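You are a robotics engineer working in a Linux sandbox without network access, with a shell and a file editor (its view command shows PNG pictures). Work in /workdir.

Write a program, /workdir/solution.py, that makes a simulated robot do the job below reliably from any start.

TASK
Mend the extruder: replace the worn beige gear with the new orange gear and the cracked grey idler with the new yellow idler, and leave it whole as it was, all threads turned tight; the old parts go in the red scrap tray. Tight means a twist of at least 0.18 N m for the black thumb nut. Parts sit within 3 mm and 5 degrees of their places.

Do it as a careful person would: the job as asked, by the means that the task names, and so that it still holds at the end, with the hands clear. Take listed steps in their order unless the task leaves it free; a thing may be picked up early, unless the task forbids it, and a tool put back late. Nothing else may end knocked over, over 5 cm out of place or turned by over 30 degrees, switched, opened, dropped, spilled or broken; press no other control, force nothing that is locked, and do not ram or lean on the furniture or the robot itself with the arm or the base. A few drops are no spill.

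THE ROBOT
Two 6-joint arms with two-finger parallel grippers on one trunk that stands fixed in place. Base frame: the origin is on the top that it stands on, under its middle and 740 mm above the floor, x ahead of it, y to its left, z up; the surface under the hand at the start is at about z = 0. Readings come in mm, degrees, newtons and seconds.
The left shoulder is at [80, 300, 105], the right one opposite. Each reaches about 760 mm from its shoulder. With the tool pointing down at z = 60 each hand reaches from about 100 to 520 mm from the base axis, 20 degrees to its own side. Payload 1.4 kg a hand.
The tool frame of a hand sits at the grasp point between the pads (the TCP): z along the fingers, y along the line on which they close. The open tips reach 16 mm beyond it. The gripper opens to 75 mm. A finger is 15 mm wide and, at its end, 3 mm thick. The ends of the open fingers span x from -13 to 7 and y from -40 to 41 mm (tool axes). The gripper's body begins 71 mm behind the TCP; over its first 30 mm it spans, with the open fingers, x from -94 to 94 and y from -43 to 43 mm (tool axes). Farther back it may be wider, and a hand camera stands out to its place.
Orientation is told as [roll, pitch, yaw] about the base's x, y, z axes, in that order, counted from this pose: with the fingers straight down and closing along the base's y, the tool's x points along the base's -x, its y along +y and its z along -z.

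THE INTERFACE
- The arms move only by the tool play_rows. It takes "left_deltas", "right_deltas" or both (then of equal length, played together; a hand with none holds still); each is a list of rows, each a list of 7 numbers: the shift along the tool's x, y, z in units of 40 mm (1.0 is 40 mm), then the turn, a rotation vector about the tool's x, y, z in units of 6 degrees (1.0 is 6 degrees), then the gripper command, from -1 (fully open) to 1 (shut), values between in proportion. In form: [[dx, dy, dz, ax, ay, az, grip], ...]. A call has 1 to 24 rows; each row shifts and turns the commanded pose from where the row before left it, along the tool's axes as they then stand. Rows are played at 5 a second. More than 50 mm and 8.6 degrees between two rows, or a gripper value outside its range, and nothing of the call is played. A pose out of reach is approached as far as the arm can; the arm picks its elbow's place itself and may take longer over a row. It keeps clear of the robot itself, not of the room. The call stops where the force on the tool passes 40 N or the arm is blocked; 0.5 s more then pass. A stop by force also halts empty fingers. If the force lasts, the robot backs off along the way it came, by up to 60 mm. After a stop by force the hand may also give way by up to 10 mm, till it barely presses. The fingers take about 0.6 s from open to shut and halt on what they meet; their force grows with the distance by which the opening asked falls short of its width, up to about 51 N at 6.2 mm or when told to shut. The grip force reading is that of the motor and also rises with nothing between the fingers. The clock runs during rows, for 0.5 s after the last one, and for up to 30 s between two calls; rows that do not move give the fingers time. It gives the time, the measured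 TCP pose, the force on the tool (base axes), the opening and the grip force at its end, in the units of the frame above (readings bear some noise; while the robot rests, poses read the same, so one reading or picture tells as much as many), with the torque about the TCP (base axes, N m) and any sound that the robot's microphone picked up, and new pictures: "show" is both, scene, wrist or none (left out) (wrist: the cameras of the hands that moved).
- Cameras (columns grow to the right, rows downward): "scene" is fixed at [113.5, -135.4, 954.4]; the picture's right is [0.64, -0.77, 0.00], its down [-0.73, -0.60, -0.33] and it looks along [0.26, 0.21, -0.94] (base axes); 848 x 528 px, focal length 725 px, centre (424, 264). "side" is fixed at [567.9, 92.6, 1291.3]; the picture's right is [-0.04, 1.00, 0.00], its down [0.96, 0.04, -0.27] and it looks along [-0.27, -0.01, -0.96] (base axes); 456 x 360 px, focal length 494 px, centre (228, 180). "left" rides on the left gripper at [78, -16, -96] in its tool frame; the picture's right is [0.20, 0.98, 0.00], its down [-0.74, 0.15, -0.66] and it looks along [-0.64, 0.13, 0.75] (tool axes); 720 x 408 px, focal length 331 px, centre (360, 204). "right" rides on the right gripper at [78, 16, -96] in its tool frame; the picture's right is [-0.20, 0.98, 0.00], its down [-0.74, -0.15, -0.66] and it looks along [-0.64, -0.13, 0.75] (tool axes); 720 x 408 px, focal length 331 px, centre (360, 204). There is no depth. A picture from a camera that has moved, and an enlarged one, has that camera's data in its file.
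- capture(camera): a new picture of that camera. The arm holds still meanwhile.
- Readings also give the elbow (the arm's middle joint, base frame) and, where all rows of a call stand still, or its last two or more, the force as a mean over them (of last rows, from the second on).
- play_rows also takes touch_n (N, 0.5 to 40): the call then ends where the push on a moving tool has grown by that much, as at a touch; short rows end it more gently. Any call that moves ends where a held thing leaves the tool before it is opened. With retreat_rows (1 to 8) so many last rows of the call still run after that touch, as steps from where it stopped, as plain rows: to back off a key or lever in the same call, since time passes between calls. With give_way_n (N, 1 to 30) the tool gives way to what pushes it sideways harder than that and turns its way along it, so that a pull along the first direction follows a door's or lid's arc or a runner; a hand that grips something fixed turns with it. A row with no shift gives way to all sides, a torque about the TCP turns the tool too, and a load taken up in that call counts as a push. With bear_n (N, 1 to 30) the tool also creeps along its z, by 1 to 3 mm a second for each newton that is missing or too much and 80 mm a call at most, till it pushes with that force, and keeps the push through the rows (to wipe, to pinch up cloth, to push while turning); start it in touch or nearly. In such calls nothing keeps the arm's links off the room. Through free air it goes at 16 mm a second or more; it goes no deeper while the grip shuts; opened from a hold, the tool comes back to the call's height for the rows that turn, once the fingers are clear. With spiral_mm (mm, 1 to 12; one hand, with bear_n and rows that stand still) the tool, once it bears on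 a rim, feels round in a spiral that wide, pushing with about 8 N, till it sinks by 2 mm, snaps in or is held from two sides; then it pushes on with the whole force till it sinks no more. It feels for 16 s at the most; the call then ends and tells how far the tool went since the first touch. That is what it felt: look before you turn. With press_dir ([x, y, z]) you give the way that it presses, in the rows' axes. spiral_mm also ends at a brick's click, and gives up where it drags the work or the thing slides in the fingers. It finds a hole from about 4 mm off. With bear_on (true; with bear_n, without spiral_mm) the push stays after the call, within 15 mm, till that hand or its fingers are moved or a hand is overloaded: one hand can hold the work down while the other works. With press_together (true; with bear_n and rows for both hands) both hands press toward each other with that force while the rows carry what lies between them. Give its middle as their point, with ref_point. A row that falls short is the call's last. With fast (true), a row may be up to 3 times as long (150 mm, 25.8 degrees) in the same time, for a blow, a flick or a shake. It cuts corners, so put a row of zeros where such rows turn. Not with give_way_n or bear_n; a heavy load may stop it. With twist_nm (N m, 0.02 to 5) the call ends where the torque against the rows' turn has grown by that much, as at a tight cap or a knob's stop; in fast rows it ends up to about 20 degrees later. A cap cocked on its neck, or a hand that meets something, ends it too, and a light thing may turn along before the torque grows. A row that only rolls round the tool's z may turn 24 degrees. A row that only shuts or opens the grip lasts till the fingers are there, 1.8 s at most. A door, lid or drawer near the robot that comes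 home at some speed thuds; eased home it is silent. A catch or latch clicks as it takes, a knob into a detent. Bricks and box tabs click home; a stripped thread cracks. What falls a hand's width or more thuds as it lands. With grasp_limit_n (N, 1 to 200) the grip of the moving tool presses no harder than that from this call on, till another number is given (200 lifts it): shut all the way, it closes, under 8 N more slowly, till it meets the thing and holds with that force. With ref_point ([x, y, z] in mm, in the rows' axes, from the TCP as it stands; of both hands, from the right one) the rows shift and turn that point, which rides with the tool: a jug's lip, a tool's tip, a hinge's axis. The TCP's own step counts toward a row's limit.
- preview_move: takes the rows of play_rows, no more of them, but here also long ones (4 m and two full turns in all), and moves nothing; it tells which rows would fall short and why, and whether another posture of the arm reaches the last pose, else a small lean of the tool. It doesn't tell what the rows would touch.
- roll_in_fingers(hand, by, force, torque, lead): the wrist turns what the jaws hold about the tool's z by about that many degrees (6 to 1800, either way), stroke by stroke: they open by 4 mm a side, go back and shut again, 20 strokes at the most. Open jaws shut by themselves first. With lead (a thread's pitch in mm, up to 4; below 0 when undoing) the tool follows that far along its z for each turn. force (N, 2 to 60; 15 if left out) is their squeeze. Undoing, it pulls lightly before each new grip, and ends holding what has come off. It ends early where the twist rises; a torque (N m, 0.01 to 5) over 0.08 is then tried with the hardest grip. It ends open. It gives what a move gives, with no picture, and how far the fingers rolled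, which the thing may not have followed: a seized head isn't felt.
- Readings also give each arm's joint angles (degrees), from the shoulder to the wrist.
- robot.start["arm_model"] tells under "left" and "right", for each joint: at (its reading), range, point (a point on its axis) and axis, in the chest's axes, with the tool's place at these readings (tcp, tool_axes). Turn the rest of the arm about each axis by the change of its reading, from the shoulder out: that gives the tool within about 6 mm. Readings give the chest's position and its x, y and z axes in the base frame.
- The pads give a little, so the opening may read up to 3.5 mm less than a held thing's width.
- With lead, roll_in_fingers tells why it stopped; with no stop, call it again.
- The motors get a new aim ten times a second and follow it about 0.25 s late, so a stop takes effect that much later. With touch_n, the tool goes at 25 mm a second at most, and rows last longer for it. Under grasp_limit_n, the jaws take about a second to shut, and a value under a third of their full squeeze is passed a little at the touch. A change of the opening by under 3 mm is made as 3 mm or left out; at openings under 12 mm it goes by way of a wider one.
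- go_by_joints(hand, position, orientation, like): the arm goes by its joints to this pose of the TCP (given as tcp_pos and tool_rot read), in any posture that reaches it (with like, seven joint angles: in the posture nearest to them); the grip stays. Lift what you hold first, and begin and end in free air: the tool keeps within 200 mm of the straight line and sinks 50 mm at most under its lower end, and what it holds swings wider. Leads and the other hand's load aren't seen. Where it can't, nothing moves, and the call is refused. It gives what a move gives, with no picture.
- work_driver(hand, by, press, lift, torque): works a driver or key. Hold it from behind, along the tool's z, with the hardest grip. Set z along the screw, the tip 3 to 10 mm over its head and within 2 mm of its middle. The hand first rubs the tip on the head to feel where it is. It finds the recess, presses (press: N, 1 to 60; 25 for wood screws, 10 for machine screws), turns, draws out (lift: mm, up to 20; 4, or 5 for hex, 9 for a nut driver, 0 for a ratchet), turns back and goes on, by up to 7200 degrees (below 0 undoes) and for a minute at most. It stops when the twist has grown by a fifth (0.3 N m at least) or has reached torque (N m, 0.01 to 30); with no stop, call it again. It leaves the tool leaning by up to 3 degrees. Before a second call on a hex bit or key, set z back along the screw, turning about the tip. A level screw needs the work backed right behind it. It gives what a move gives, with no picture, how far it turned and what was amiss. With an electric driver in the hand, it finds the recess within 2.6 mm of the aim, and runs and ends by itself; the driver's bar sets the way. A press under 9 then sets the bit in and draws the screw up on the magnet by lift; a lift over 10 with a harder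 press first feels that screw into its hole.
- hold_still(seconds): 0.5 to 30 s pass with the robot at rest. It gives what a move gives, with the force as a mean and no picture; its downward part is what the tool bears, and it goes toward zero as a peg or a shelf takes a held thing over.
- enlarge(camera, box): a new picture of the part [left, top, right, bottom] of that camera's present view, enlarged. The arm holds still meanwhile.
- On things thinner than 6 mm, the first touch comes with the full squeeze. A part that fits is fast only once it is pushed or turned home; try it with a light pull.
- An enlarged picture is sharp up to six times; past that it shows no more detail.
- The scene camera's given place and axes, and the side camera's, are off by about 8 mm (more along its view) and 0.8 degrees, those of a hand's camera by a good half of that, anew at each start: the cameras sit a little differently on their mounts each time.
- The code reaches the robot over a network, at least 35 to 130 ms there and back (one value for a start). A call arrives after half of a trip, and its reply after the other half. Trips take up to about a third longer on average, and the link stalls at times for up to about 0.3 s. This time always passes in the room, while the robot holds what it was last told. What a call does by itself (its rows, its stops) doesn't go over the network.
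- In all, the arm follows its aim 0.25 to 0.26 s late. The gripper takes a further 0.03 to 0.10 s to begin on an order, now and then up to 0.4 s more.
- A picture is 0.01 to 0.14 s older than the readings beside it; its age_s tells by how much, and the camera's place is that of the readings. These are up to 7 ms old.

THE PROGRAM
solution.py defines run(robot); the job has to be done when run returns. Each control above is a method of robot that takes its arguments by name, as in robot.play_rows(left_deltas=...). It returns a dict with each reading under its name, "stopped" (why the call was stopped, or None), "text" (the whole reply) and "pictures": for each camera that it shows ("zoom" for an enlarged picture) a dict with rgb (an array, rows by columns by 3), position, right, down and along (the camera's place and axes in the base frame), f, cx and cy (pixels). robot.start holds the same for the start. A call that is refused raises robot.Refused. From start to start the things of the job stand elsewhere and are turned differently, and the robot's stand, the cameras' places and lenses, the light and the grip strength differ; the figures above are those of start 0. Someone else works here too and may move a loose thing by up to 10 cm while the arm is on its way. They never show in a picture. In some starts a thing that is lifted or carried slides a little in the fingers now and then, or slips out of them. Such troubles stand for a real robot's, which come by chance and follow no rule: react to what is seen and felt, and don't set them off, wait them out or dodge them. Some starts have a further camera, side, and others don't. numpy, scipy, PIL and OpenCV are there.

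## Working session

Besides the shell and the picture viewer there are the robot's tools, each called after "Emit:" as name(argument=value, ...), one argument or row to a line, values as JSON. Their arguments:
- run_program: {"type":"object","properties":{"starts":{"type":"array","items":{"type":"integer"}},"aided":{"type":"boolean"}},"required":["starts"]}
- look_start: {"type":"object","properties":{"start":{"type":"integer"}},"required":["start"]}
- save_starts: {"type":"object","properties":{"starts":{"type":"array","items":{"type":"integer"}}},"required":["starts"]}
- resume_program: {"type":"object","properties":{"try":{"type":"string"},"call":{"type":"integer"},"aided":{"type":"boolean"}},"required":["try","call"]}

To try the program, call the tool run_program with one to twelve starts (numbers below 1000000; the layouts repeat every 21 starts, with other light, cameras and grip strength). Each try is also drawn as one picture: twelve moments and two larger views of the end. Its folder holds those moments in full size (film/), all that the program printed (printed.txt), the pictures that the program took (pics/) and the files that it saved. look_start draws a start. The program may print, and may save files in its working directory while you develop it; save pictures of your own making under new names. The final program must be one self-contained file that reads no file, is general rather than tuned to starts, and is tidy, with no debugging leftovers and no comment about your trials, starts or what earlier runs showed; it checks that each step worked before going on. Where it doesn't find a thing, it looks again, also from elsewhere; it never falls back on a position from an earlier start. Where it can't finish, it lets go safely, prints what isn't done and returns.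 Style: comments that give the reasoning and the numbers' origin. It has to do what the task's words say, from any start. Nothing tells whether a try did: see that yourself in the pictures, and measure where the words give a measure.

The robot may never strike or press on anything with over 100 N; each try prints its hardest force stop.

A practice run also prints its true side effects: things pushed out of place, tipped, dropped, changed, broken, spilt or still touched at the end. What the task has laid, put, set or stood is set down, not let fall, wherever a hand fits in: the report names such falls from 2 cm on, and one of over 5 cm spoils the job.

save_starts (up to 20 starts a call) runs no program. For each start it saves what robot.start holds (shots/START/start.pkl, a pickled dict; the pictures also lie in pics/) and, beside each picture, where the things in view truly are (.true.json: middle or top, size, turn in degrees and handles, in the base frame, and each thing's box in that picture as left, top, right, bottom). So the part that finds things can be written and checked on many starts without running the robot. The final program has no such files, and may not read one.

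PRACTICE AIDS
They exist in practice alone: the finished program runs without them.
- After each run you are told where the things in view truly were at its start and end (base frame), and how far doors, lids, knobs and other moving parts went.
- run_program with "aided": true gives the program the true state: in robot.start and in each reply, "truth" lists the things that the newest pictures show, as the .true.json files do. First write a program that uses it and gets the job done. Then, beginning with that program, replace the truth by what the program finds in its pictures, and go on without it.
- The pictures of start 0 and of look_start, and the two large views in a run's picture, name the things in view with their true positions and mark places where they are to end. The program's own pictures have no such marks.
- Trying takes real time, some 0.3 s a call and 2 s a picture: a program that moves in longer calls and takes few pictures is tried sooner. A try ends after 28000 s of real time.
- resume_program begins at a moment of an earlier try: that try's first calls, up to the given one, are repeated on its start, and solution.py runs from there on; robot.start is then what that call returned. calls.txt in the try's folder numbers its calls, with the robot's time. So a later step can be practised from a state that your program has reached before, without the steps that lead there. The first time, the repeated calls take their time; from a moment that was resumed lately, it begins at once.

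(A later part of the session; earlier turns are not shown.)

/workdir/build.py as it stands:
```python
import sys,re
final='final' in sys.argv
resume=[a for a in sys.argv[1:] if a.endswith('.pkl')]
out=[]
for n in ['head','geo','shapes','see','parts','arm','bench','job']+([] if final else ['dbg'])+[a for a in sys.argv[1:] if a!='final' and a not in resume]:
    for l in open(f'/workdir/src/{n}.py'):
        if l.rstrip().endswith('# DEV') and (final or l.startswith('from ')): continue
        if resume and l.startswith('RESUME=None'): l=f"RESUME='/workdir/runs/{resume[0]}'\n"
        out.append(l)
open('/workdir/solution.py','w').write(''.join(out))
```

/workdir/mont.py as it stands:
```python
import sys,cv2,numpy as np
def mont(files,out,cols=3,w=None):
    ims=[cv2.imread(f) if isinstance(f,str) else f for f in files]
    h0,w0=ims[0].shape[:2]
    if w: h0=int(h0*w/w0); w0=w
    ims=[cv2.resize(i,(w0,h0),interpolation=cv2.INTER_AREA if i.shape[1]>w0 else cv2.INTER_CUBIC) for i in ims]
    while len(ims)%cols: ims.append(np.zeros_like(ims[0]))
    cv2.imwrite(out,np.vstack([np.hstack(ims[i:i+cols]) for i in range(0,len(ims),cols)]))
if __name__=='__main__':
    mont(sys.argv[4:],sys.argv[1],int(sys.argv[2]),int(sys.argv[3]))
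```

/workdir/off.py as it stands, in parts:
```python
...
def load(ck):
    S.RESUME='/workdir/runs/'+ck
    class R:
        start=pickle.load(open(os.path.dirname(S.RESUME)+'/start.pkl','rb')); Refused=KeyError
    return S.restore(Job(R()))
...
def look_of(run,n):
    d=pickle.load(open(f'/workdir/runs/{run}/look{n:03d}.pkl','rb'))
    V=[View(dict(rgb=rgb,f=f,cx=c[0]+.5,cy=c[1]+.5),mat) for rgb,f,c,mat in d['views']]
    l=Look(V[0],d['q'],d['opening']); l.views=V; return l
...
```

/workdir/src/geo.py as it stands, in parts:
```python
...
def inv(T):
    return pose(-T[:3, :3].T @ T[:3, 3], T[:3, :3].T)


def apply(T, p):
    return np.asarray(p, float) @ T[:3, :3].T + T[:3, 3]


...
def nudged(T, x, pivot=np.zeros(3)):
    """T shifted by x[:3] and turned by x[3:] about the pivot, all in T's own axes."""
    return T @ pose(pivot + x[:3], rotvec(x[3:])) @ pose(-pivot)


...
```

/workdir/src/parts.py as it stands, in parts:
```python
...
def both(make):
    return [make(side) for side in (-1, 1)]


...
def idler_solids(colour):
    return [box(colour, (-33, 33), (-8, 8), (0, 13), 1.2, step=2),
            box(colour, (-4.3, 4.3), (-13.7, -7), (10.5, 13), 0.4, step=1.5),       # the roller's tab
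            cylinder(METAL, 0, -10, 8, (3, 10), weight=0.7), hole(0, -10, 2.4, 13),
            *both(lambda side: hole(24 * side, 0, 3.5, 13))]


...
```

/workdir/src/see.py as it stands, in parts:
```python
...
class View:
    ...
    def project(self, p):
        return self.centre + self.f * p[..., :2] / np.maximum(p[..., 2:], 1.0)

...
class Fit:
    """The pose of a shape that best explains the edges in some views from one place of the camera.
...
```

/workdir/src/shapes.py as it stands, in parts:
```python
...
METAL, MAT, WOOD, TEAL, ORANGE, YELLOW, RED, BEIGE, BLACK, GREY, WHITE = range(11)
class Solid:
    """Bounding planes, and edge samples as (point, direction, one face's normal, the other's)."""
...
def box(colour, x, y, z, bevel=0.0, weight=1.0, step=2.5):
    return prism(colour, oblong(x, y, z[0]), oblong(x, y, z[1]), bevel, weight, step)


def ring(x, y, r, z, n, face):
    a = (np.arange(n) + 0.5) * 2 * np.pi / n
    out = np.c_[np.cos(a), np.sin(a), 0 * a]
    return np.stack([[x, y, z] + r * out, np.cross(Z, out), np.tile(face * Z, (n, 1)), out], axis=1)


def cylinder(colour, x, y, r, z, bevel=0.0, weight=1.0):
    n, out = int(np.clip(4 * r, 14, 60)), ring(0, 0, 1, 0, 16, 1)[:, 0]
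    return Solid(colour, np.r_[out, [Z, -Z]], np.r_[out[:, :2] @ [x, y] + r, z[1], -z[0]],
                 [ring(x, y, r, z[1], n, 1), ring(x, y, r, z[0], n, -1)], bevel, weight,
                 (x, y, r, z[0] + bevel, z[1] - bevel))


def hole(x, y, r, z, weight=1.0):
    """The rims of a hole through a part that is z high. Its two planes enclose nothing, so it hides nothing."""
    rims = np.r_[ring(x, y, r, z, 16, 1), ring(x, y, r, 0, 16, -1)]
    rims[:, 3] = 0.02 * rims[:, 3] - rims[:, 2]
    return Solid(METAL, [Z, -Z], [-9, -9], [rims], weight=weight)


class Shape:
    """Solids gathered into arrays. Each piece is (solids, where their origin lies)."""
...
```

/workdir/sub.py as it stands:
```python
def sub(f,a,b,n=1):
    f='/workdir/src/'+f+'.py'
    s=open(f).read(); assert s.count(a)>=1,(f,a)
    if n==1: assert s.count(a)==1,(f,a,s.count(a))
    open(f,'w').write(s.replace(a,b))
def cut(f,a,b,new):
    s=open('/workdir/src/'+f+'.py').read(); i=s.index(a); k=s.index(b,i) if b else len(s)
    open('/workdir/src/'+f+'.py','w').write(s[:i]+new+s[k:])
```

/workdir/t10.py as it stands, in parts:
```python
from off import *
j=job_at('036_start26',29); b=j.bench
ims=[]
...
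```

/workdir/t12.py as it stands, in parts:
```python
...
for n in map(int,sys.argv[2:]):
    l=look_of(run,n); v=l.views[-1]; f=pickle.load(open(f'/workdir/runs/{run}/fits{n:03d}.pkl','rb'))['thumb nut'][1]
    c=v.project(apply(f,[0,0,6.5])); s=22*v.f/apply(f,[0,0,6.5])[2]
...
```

View /workdir/v/m1.png

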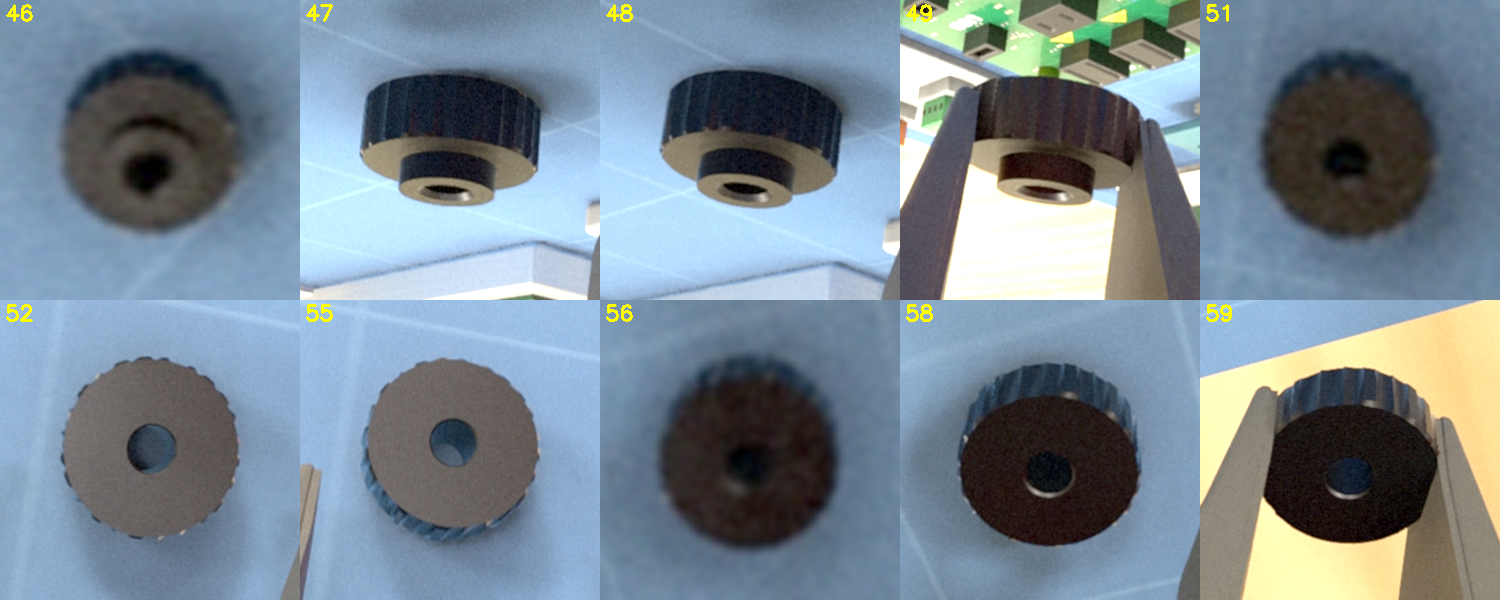

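```bash
cd /workdir && cat > t13.py <<'E'
from off import *
FLIP=nudged(np.eye(4),np.array([0,0,0,180,0,0.]),8.5*Z)
out=[]
for f in sorted(glob.glob('/workdir/runs/0[23]*/fits*.pkl')):
    run=f.split('/')[-2]; n=int(f[-7:-4])
    if run=='036_start26' and n>40: continue
    try: F=pickle.load(open(f,'rb'))
    except Exception: continue
    if 'thumb nut' not in F or F['thumb nut'][0]<0.7 or not os.path.exists(f.replace('fits','look')): continue
    d=pickle.load(open(f.replace('fits','look'),'rb'))
    if 'thumb nut' in d['stack']: continue
    l=look_of(run,n); v=l.views[-1]; T=F['thumb nut'][1]
    if T[2,3]>260: continue
    near=T if inv(T)[2,3]<8.5 else T@FLIP
    qs=[Fit([(v,Shape(([cylinder(METAL,0,0,r,(0,4))],(0,0,0))),[(l.hand,inv(d['mount']))])],near,[.4,.4,.5,2,2,.01]).quality for r in (6,6.5,7)]
    c=v.project(apply(T,[0,0,6.5])); s=18*v.f/apply(T,[0,0,6.5])[2]
    im=cv2.resize(cv2.getRectSubPix(v.rgb,(int(2*s),int(2*s)),tuple(map(float,c))),(110,110),interpolation=cv2.INTER_CUBIC)
    out.append((run,n,len(l.views),near is T,qs,(255*np.clip(im[:,:,::-1]/160,0,1)**.7).astype(np.uint8).copy()))
pickle.dump(out,open('/workdir/v/necks.pkl','wb'))
ims=[]
for z in (2,1):
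    o=sorted([x for x in out if x[2]==z],key=lambda x:-x[4][0]); print(z,len(o),np.percentile([x[4][0] for x in o],[50,75]))
    for x in o[:39]:
        im=x[5]; cv2.putText(im,'%.2f %.2f %s'%(x[4][0],x[4][1],'F' if x[3] else ''),(2,11),0,.42,(0,255,255),1); ims.append(im)
cv2.imwrite('/workdir/v/m1.png',np.vstack([np.hstack(ims[k:k+13]) for k in range(0,len(ims),13)]))
E
time python3 t13.py
```

```text
2 243 [0.21 0.38]
1 72 [0.09 0.33]
real	0m21.722s
user	0m19.192s
sys	0m1.639s
```

View /workdir/v/m1.png

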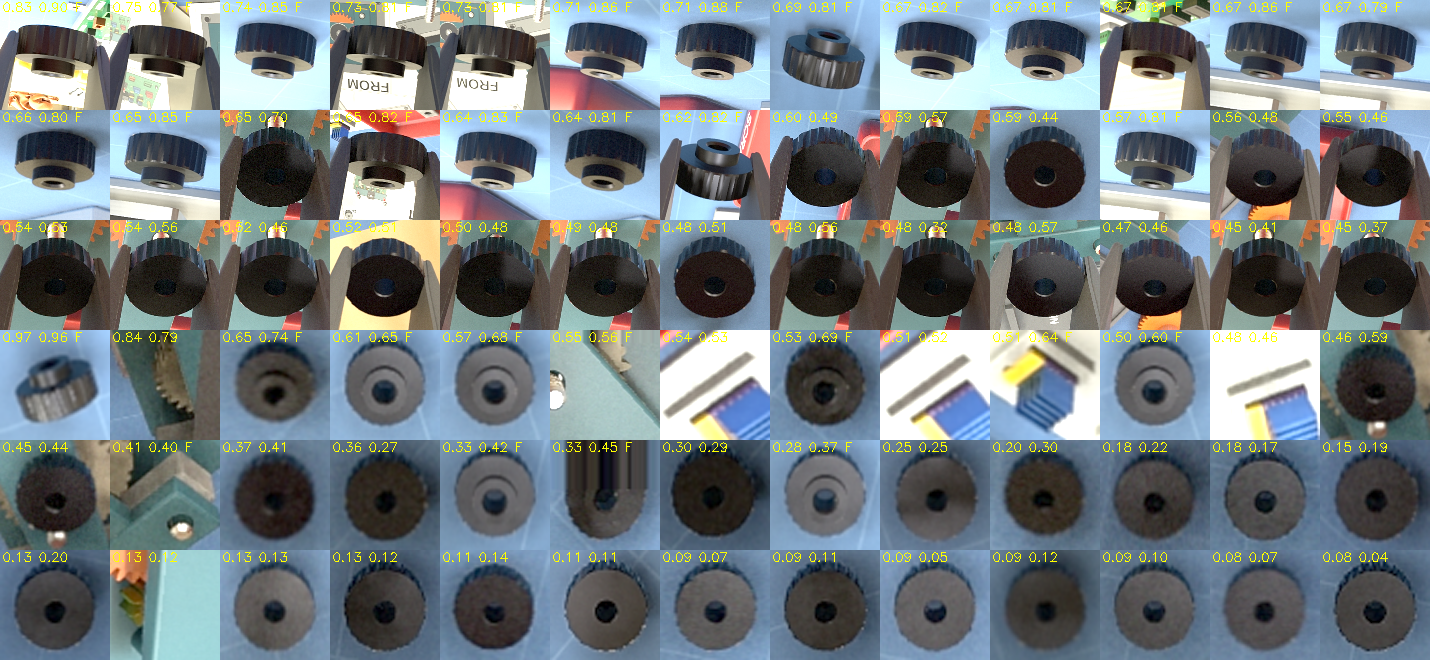

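```bash
cd /workdir && cat > t14.py <<'E'
from off import *
FLIP=nudged(np.eye(4),np.array([0,0,0,180,0,0.]),8.5*Z)
D=pickle.load(open('/workdir/v/necks.pkl','rb'))
shapes=[Shape(([cylinder(BLACK,0,0,12.7,(4,13)),cylinder(BLACK,0,0,r,(0,4),weight=wn),hole(0,0,rh,13,wh)],(0,0,0))) for r,wn,wh,rh in ((7,.3,.5,3),(6.5,1,1,3),(6.5,1,2,3.3),(6.5,.5,3,3.3))]
R=[]
for run,n,z,isF,qs,im in D:
    if z!=2: continue
    d=pickle.load(open(f'/workdir/runs/{run}/look{n:03d}.pkl','rb')); l=look_of(run,n); T=pickle.load(open(f'/workdir/runs/{run}/fits{n:03d}.pkl','rb'))['thumb nut'][1]
    near=T if isF else T@FLIP; oth=[(l.hand,inv(d['mount']))]
    q=[[Fit([(v,s,oth) for v in l.views],G,[2,2,2,3,3,.01]).quality for G in (near,near@FLIP)] for s in shapes]
    R.append((run,n,qs[1]>.75,[a-b for a,b in q]))
for F in (True,False):
    m=np.array([r[3] for r in R if r[2]==F]); print(F,len(m)); print(np.percentile(m,[0,5,50,95,100],axis=0).round(3))
print([(r[0],r[1],np.round(r[3],2)) for r in sorted(R,key=lambda r:-r[3][2]) if not r[2]][:8])
E
time python3 t14.py
```

```text
True 20
[[0.08 0.08 0.05 0.03]
 [0.11 0.1  0.1  0.08]
 [0.13 0.18 0.23 0.21]
 [0.24 0.3  0.31 0.32]
 [0.3  0.32 0.39 0.38]]
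False 223
[[-0.18 -0.32 -0.44 -0.48]
 [-0.16 -0.29 -0.41 -0.45]
 [-0.12 -0.22 -0.32 -0.33]
 [-0.06 -0.13 -0.19 -0.11]
 [-0.02 -0.09 -0.02  0.03]]
[('032_start5', 43, array([-0.02, -0.1 , -0.02,  0.03])), ('036_start25', 52, array([-0.06, -0.13, -0.06, -0.03])), ('036_start25', 55, array([-0.04, -0.11, -0.08, -0.02])), ('036_start25', 54, array([-0.09, -0.09, -0.09, -0.09])), ('037_start26', 403, array([-0.04, -0.13, -0.1 , -0.02])), ('036_start25', 53, array([-0.05, -0.14, -0.11, -0.06])), ('036_start35', 51, array([-0.03, -0.09, -0.12, -0.11])), ('036_start32', 55, array([-0.06, -0.15, -0.13, -0.14]))]
real	0m44.768s
user	0m41.794s
sys	0m1.973s
```

```bash
cd /workdir && for f in runs/0{29,30,31,32,33,34}_*/log.txt; do awk -v f=$f '/^LOOK/{n=$2} /^  truth/{t=$NF; if(t>100){k=$2" "$3" "$4; if(!(k in s)){s[k]=1; print f, "before look", n+1, $0}}}' $f; done 2>/dev/null | cut -c1-170; python3 ov.py 035_start39 40 41 -p; cp v/m1.png v/m2.png; grep -n "LOOK\|fit.*new idler" runs/035_start20/log.txt | grep -B1 "new idler" | grep LOOK | head -3
```

```text
runs/029_start5/log.txt before look 44   truth black thumb nut [167.0, 122.0, 7.0] -155.00 180
runs/033_start10/log.txt before look 19   truth cracked grey idler [257.0, 640.0, 6.0] -125.00 180
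runs/034_start6/log.txt before look 53   truth yellow idler [283.0, 514.0, 12.0] -169.00 180
runs/034_start6/log.txt before look 57   truth yellow idler [278.0, 510.0, 19.0] -169.00 178
runs/034_start6/log.txt before look 57   truth yellow idler [281.0, 513.0, 137.0] -169.00 178
runs/034_start6/log.txt before look 58   truth yellow idler [279.0, 359.0, 138.0] -90.00 176
runs/034_start6/log.txt before look 58   truth yellow idler [280.0, 355.0, 103.0] -90.00 175
runs/034_start6/log.txt before look 60   truth yellow idler [277.0, 354.0, 138.0] -90.00 178
runs/034_start8/log.txt before look 73   truth extruder cover [314.0, 59.0, 4.0] -93.00 180
runs/034_start8/log.txt before look 85   truth extruder cover [312.0, 59.0, 4.0] -93.00 180
runs/034_start8/log.txt before look 85   truth extruder cover [310.0, 62.0, 13.0] -93.00 178
runs/034_start8/log.txt before look 86   truth extruder cover [231.0, 69.0, 137.0] -91.00 179
runs/034_start8/log.txt before look 86   truth extruder cover [230.0, 68.0, 107.0] -90.00 179
414:LOOK 32 t 460.80 tcp [126.01 144.95 135.33]
429:LOOK 33 t 470.90 tcp [129.7  145.43  41.43]
433:LOOK 34 t 473.80 tcp [129.39 147.95  45.65]
```

View /workdir/v/m2.png

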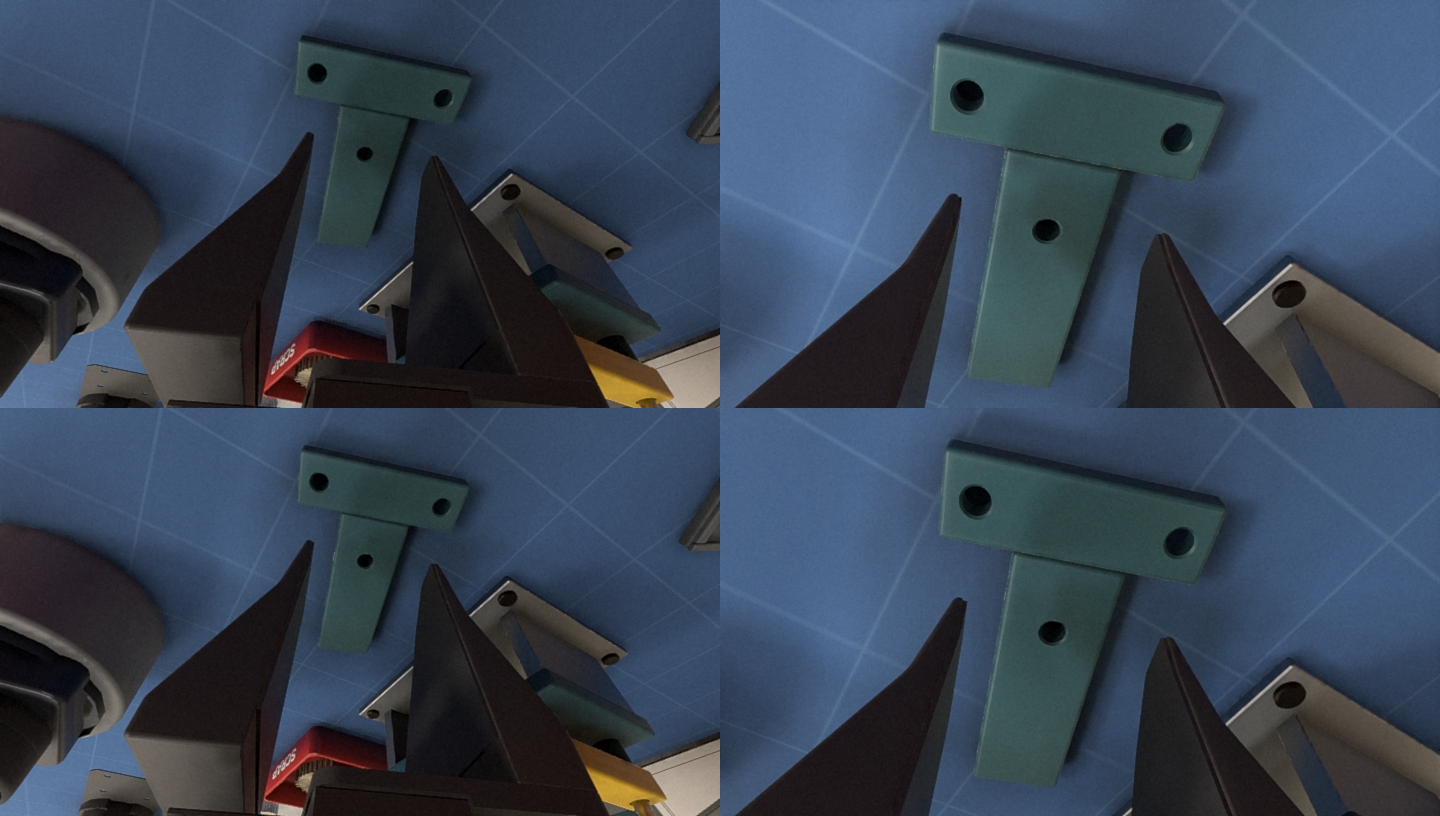

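```bash
cd /workdir && grep -A1 "^LOOK \(5[3-7]\) " runs/034_start6/log.txt | grep -v "^--" | cut -c1-60 | paste - - ; cat > t15.py <<'E'
from off import *
ims=[]
for run,n in (('035_start20',34),('034_start6',55),('034_start6',57),('034_start8',84)):
    ims.append(look_of(run,n).views[-1].rgb[:,:,::-1].astype(np.uint8)[:400,:700])
cv2.imwrite('/workdir/v/m1.png',np.vstack([np.hstack(ims[:2]),np.hstack(ims[2:])]))
E
python3 t15.py
```

```text
LOOK 53 t 620.90 tcp [280.98 322.21 128.53]	  fit 53 extruder q 0.77 n 1344 match 0.90 area 18337 [ 0.03
LOOK 54 t 628.30 tcp [276.15 358.56 134.05]	  fit 54 new idler q 0.23 n 83 match 0.00 area 1176 [-4.7   
LOOK 55 t 637.50 tcp [285.27 508.88 134.36]	  fit 55 new idler q 0.80 n 226 match 0.99 area 2892 [-0.53 
LOOK 56 t 647.10 tcp [291.04 510.27  53.34]	  fit 56 new idler q 0.69 n 458 match 1.00 area 5653 [-0.98 
LOOK 57 t 660.10 tcp [288.63 508.35 153.38]	  fit 57 new idler q 0.63 n 428 match 0.98 area 7105 [-0.38 
```

View /workdir/v/m1.png

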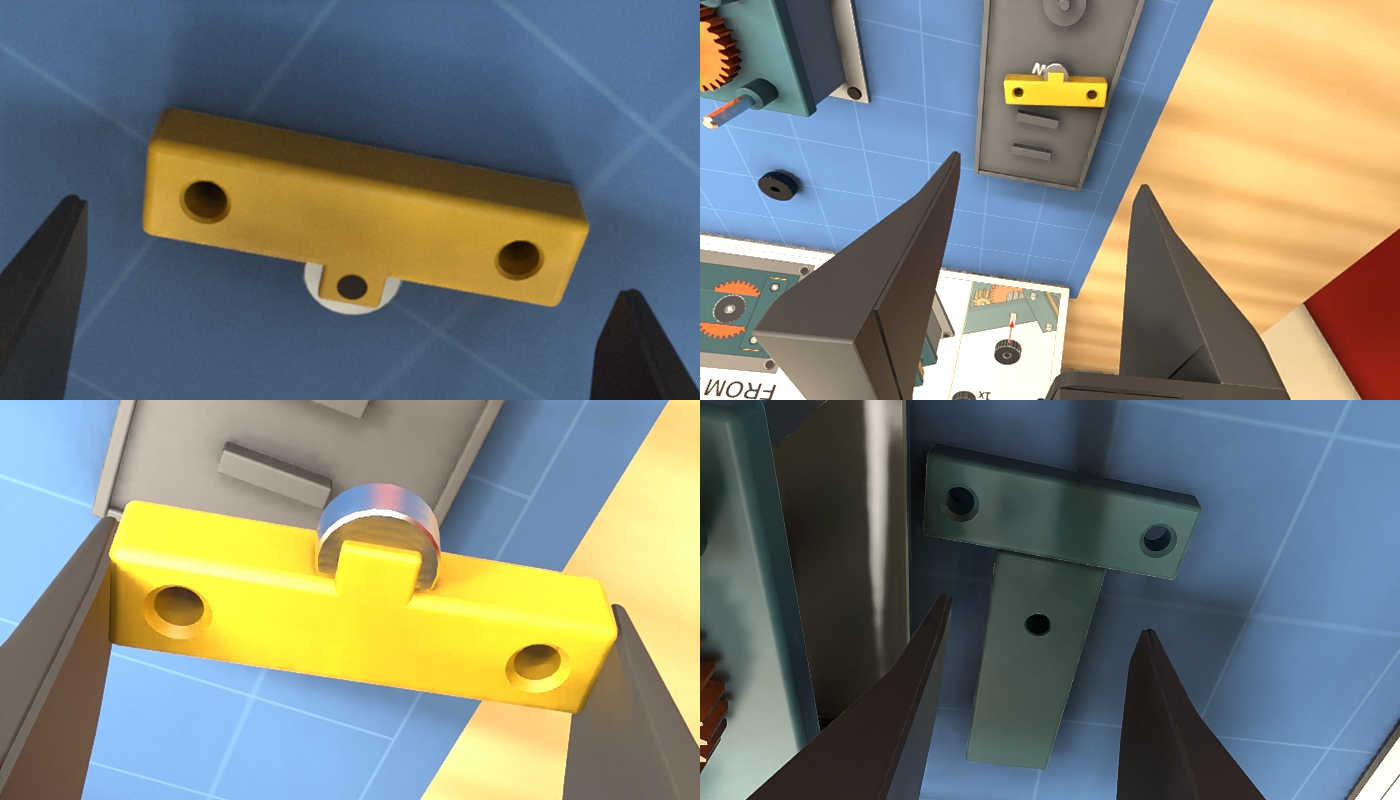

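```bash
cd /workdir && cp -r src old/v5 2>/dev/null; python3 - <<'E'
from sub import sub, cut
cut('shapes','def hole(','class Shape:','''def hole(x, y, z, top, bottom=0):
    """A hole's rims, by their radii, on a part that is z high. Its planes enclose nothing, so it hides nothing."""
    rims = np.concatenate([ring(x, y, r, at, 16, face) for r, at, face in ((top, z, 1), (bottom, 0, -1)) if r])
    rims[:, 3] = 0.02 * rims[:, 3] - rims[:, 2]
    return Solid(METAL, [Z, -Z], [-9, -9], [rims])


''')
sub('parts',"hole(0, 0, 4.2, 24)]","hole(0, 0, 24, 4.2, 4.2)]")
cut('parts',"def idler_solids","PITCH =",'''def idler_solids(colour):
    """The roller turns between two tabs. The top shows its axle, and the underside has wider countersinks."""
    return [box(colour, (-33, 33), (-8, 8), (0, 13), 1.2, step=2),
            *[box(colour, (-4.3, 4.3), (-13.7, -7), z, 0.4, step=1.5) for z in ((0, 2.5), (10.5, 13))],
            cylinder(METAL, 0, -10, 8, (3, 10), weight=0.7), hole(0, -10, 13, 2.4),
            *both(lambda side: hole(24 * side, 0, 13, 3.5, 4.7))]


COVER = [box(TEAL, (-14, 14), (-60, 20), (0, 8), 1, step=2), box(TEAL, (-32, 32), (20, 40), (0, 8), 1, step=2),
         hole(0, 0, 8, 3.8, 3.2), *both(lambda side: hole(24 * side, 30, 8, 3.8, 4.8))]

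NUT = [cylinder(BLACK, 0, 0, 12.7, (4, 13)), cylinder(BLACK, 0, 0, 6.5, (0, 4)), hole(0, 0, 13, 3, 3)]
''')
E
python3 build.py; cat > t16.py <<'E'
from off import *
D=[]
for f in sorted(glob.glob('/workdir/runs/03[4-6]*/fits*.pkl')):
    run=f.split('/')[-2]; n=int(f[-7:-4])
    try: F=pickle.load(open(f,'rb'))
    except Exception: continue
    for name in ('cover','new idler','thumb nut'):
        if name not in F or F[name][0]<0.55 or not os.path.exists(f.replace('fits','look')): continue
        d=pickle.load(open(f.replace('fits','look'),'rb'))
        if name in d['stack'] or len(d['views'])<2: continue
        flipped=(run,name)==('034_start6','new idler') and n>=55 or (run,name)==('034_start8','cover') and n>=73
        D.append((run,n,name,F[name][1],d['mount'],flipped))
pickle.dump(D,open('/workdir/v/sides.pkl','wb')); print(len(D))
# radial profile of edge strength round each hole
for name,z,holes in (('cover',8,((0,0),(24,30))),('new idler',13,((0,-10),(24,0)))):
  for fl in (False,True):
    S_=[x for x in D if x[2]==name and x[5]==fl][::1 if fl else 6]
    L=[(look_of(r,n),T,m) for r,n,_,T,m,_ in S_]
    for x,y in holes:
        rs=np.arange(2,5.6,.25)
        q=[[Fit([(l.views[1],Shape(([hole(x,y,z,r),hole(-x,y,z,r)],(0,0,0))),[(l.hand,inv(m))])],T,[.3,.3,.2,.2,.2,.2]).quality for r in rs] for l,T,m in L]
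        print(name,fl,len(L),(x,y),np.mean(q,0))
print(rs)
E
time python3 t16.py
```

```text
322
cover False 18 (0, 0) [0.56 0.62 0.65 0.74 0.9  0.95 0.96 0.94 0.89 0.76 0.49 0.4  0.26 0.13 0.12]
cover False 18 (24, 30) [0.46 0.5  0.55 0.58 0.71 0.91 0.9  0.87 0.82 0.55 0.37 0.24 0.01 0.   0.01]
cover True 4 (0, 0) [0.53 0.55 0.62 0.79 0.78 0.9  0.98 0.9  0.71 0.45 0.41 0.11 0.07 0.06 0.06]
cover True 4 (24, 30) [0.55 0.52 0.54 0.58 0.64 0.98 0.83 0.57 0.67 0.76 0.88 0.8  0.42 0.3  0.08]
new idler False 16 (0, -10) [0.5  0.98 0.98 0.45 0.43 0.35 0.25 0.27 0.31 0.31 0.38 0.42 0.49 0.48 0.47]
new idler False 16 (24, 0) [0.47 0.56 0.62 0.59 0.86 0.92 0.74 0.81 0.56 0.39 0.32 0.22 0.13 0.1  0.12]
new idler True 6 (0, -10) [0.11 0.12 0.14 0.14 0.11 0.14 0.16 0.27 0.32 0.44 0.47 0.52 0.5  0.58 0.46]
new idler True 6 (24, 0) [0.49 0.48 0.48 0.51 0.87 0.83 0.51 0.5  0.67 0.7  0.55 0.37 0.32 0.38 0.3 ]
[2.   2.25 2.5  2.75 3.   3.25 3.5  3.75 4.   4.25 4.5  4.75 5.   5.25 5.5 ]
real	0m10.770s
user	0m9.924s
sys	0m0.836s
```

```bash
cd /workdir && python3 - <<'E'
from sub import sub, cut
sub('parts',"hole(24 * side, 0, 13, 3.5, 4.7)","hole(24 * side, 0, 13, 3.7, 4.3)")
sub('parts',"hole(0, 0, 8, 3.8, 3.2), *both(lambda side: hole(24 * side, 30, 8, 3.8, 4.8))","hole(0, 0, 8, 3.7, 3.5), *both(lambda side: hole(24 * side, 30, 8, 3.8, 4.6))")
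E
python3 build.py; cat > t17.py <<'E'
from off import *
D=pickle.load(open('/workdir/v/sides.pkl','rb'))
M={'cover':(COVER[-2:],4),'new idler':(idler_solids(YELLOW)[-3:],6.5),'thumb nut':(NUT,8.5)}
R={}
for run,n,name,T,m,fl in D:
    l=look_of(run,n); sh=Shape((M[name][0],(0,0,0))); over=nudged(np.eye(4),180*np.eye(6)[4],M[name][1]*Z)
    q=[Fit([(l.views[1],sh,[(l.hand,inv(m))])],G,[.4]*6).quality for G in (T,T@over)]
    R.setdefault((name,fl),[]).append((q[0]-q[1],run,n,round(q[0],2)))
for k,v in R.items():
    v.sort(); print(k,len(v),np.percentile([x[0] for x in v],[0,2,10,50,100]),[(round(float(a),2),b,c,float(d)) for a,b,c,d in (v[::-1] if k[1] else v)[:5]])
E
time python3 t17.py
```

```text
('thumb nut', False) 118 [-0.14 -0.08  0.09  0.16  0.32] [(-0.14, '036_start25', 54, 0.61), (-0.14, '036_start25', 55, 0.68), (-0.08, '036_start25', 52, 0.64), (-0.07, '036_start25', 48, 0.66), (-0.05, '036_start25', 53, 0.7)]
('cover', False) 103 [0.14 0.16 0.18 0.22 0.32] [(0.14, '034_start12', 16, 0.45), (0.14, '034_start13', 93, 0.54), (0.16, '034_start9', 43, 0.41), (0.16, '036_start31', 15, 0.48), (0.16, '036_start35', 44, 0.48)]
('new idler', False) 91 [0.12 0.19 0.21 0.29 0.45] [(0.12, '034_start8', 51, 0.35), (0.18, '035_start37', 33, 0.45), (0.19, '034_start8', 57, 0.55), (0.19, '035_start29', 36, 0.55), (0.19, '035_start33', 38, 0.59)]
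('new idler', True) 6 [-0.15 -0.15 -0.15 -0.14 -0.08] [(-0.08, '034_start6', 57, 0.23), (-0.08, '034_start6', 59, 0.28), (-0.14, '034_start6', 61, 0.31), (-0.14, '034_start6', 56, 0.32), (-0.14, '034_start6', 58, 0.26)]
('cover', True) 4 [-0.18 -0.18 -0.15 -0.08  0.02] [(0.02, '034_start8', 84, 0.52), (-0.08, '034_start8', 86, 0.55), (-0.08, '034_start8', 85, 0.54), (-0.18, '034_start8', 83, 0.42)]
real	0m19.508s
user	0m17.968s
sys	0m1.485s
```

```bash
cd /workdir && cat > t17.py <<'E'
from off import *
D=pickle.load(open('/workdir/v/sides.pkl','rb')); D=[d for d in D if d[2]!='thumb nut']
for run,n,z,isF,qs,im in pickle.load(open('/workdir/v/necks.pkl','rb')):
    if z==2 and (run>'034' or qs[1]>.5 or run[:3]=='032'):
        d=pickle.load(open(f'/workdir/runs/{run}/look{n:03d}.pkl','rb')); T=pickle.load(open(f'/workdir/runs/{run}/fits{n:03d}.pkl','rb'))['thumb nut'][1]
        D.append((run,n,'thumb nut',T@nudged(np.eye(4),180*np.eye(6)[4],8.5*Z) if isF else T,d['mount'],qs[1]>.75))
M={'cover':(COVER,4),'new idler':(idler_solids(YELLOW),6.5),'thumb nut':(NUT,8.5)}
R={}
for run,n,name,T,m,fl in D:
    l=look_of(run,n); sh=Shape((M[name][0],(0,0,0))); over=nudged(np.eye(4),180*np.eye(6)[4],M[name][1]*Z); oth=[(l.hand,inv(m))]
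    fits=[Fit([(v,sh,oth) for v in l.views],G,[3,3,3,3,3,.01 if 'nut' in name else 3]) for G in (T,T@over)]
    mk=copy.copy(sh); mk.weight=1.0*(np.arange(len(sh.weight))>=len(sh.weight)-(3 if 'idler' in name else 2))
    q=[Fit([(l.views[1],mk,oth)],f.pose,[.3]*6).quality for f in fits]
    R.setdefault((name,bool(fl)),[]).append((q[0]-q[1],fits[0].quality-fits[1].quality,run,n))
for k,v in R.items():
    v.sort(); print(k,len(v),np.percentile([x[0] for x in v],[0,5,50,95,100]),np.percentile([x[1] for x in v],[0,5,50,95,100])*10,[(b,c) for a,_,b,c in (v[::-1] if k[1] else v)[:3]])
E
time python3 t17.py
```

```text
('cover', False) 103 [0.2  0.49 0.59 0.65 0.68] [0.59 0.78 1.32 1.56 1.65] [('034_start13', 93), ('034_start9', 44), ('035_start39', 15)]
('new idler', False) 91 [0.25 0.32 0.49 0.6  0.64] [-0.17  0.2   0.87  1.63  3.24] [('034_start12', 98), ('035_start20', 36), ('034_start6', 52)]
('new idler', True) 6 [-0.62 -0.61 -0.55 -0.49 -0.48] [-1.46 -1.45 -1.32 -1.25 -1.25] [('034_start6', 60), ('034_start6', 57), ('034_start6', 59)]
('cover', True) 4 [-0.34 -0.34 -0.3  -0.27 -0.26] [-1.03 -1.02 -0.85 -0.36 -0.29] [('034_start8', 83), ('034_start8', 86), ('034_start8', 84)]
('thumb nut', True) 20 [-0.7  -0.69 -0.48 -0.04 -0.01] [-3.01 -2.97 -1.88 -1.   -0.93] [('036_start25', 48), ('036_start25', 47), ('036_start25', 49)]
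('thumb nut', False) 118 [0.01 0.19 0.38 0.54 0.73] [0.72 1.28 1.98 2.8  3.  ] [('036_start35', 51), ('036_start27', 49), ('036_start35', 50)]
real	0m37.258s
user	0m34.071s
sys	0m2.538s
```

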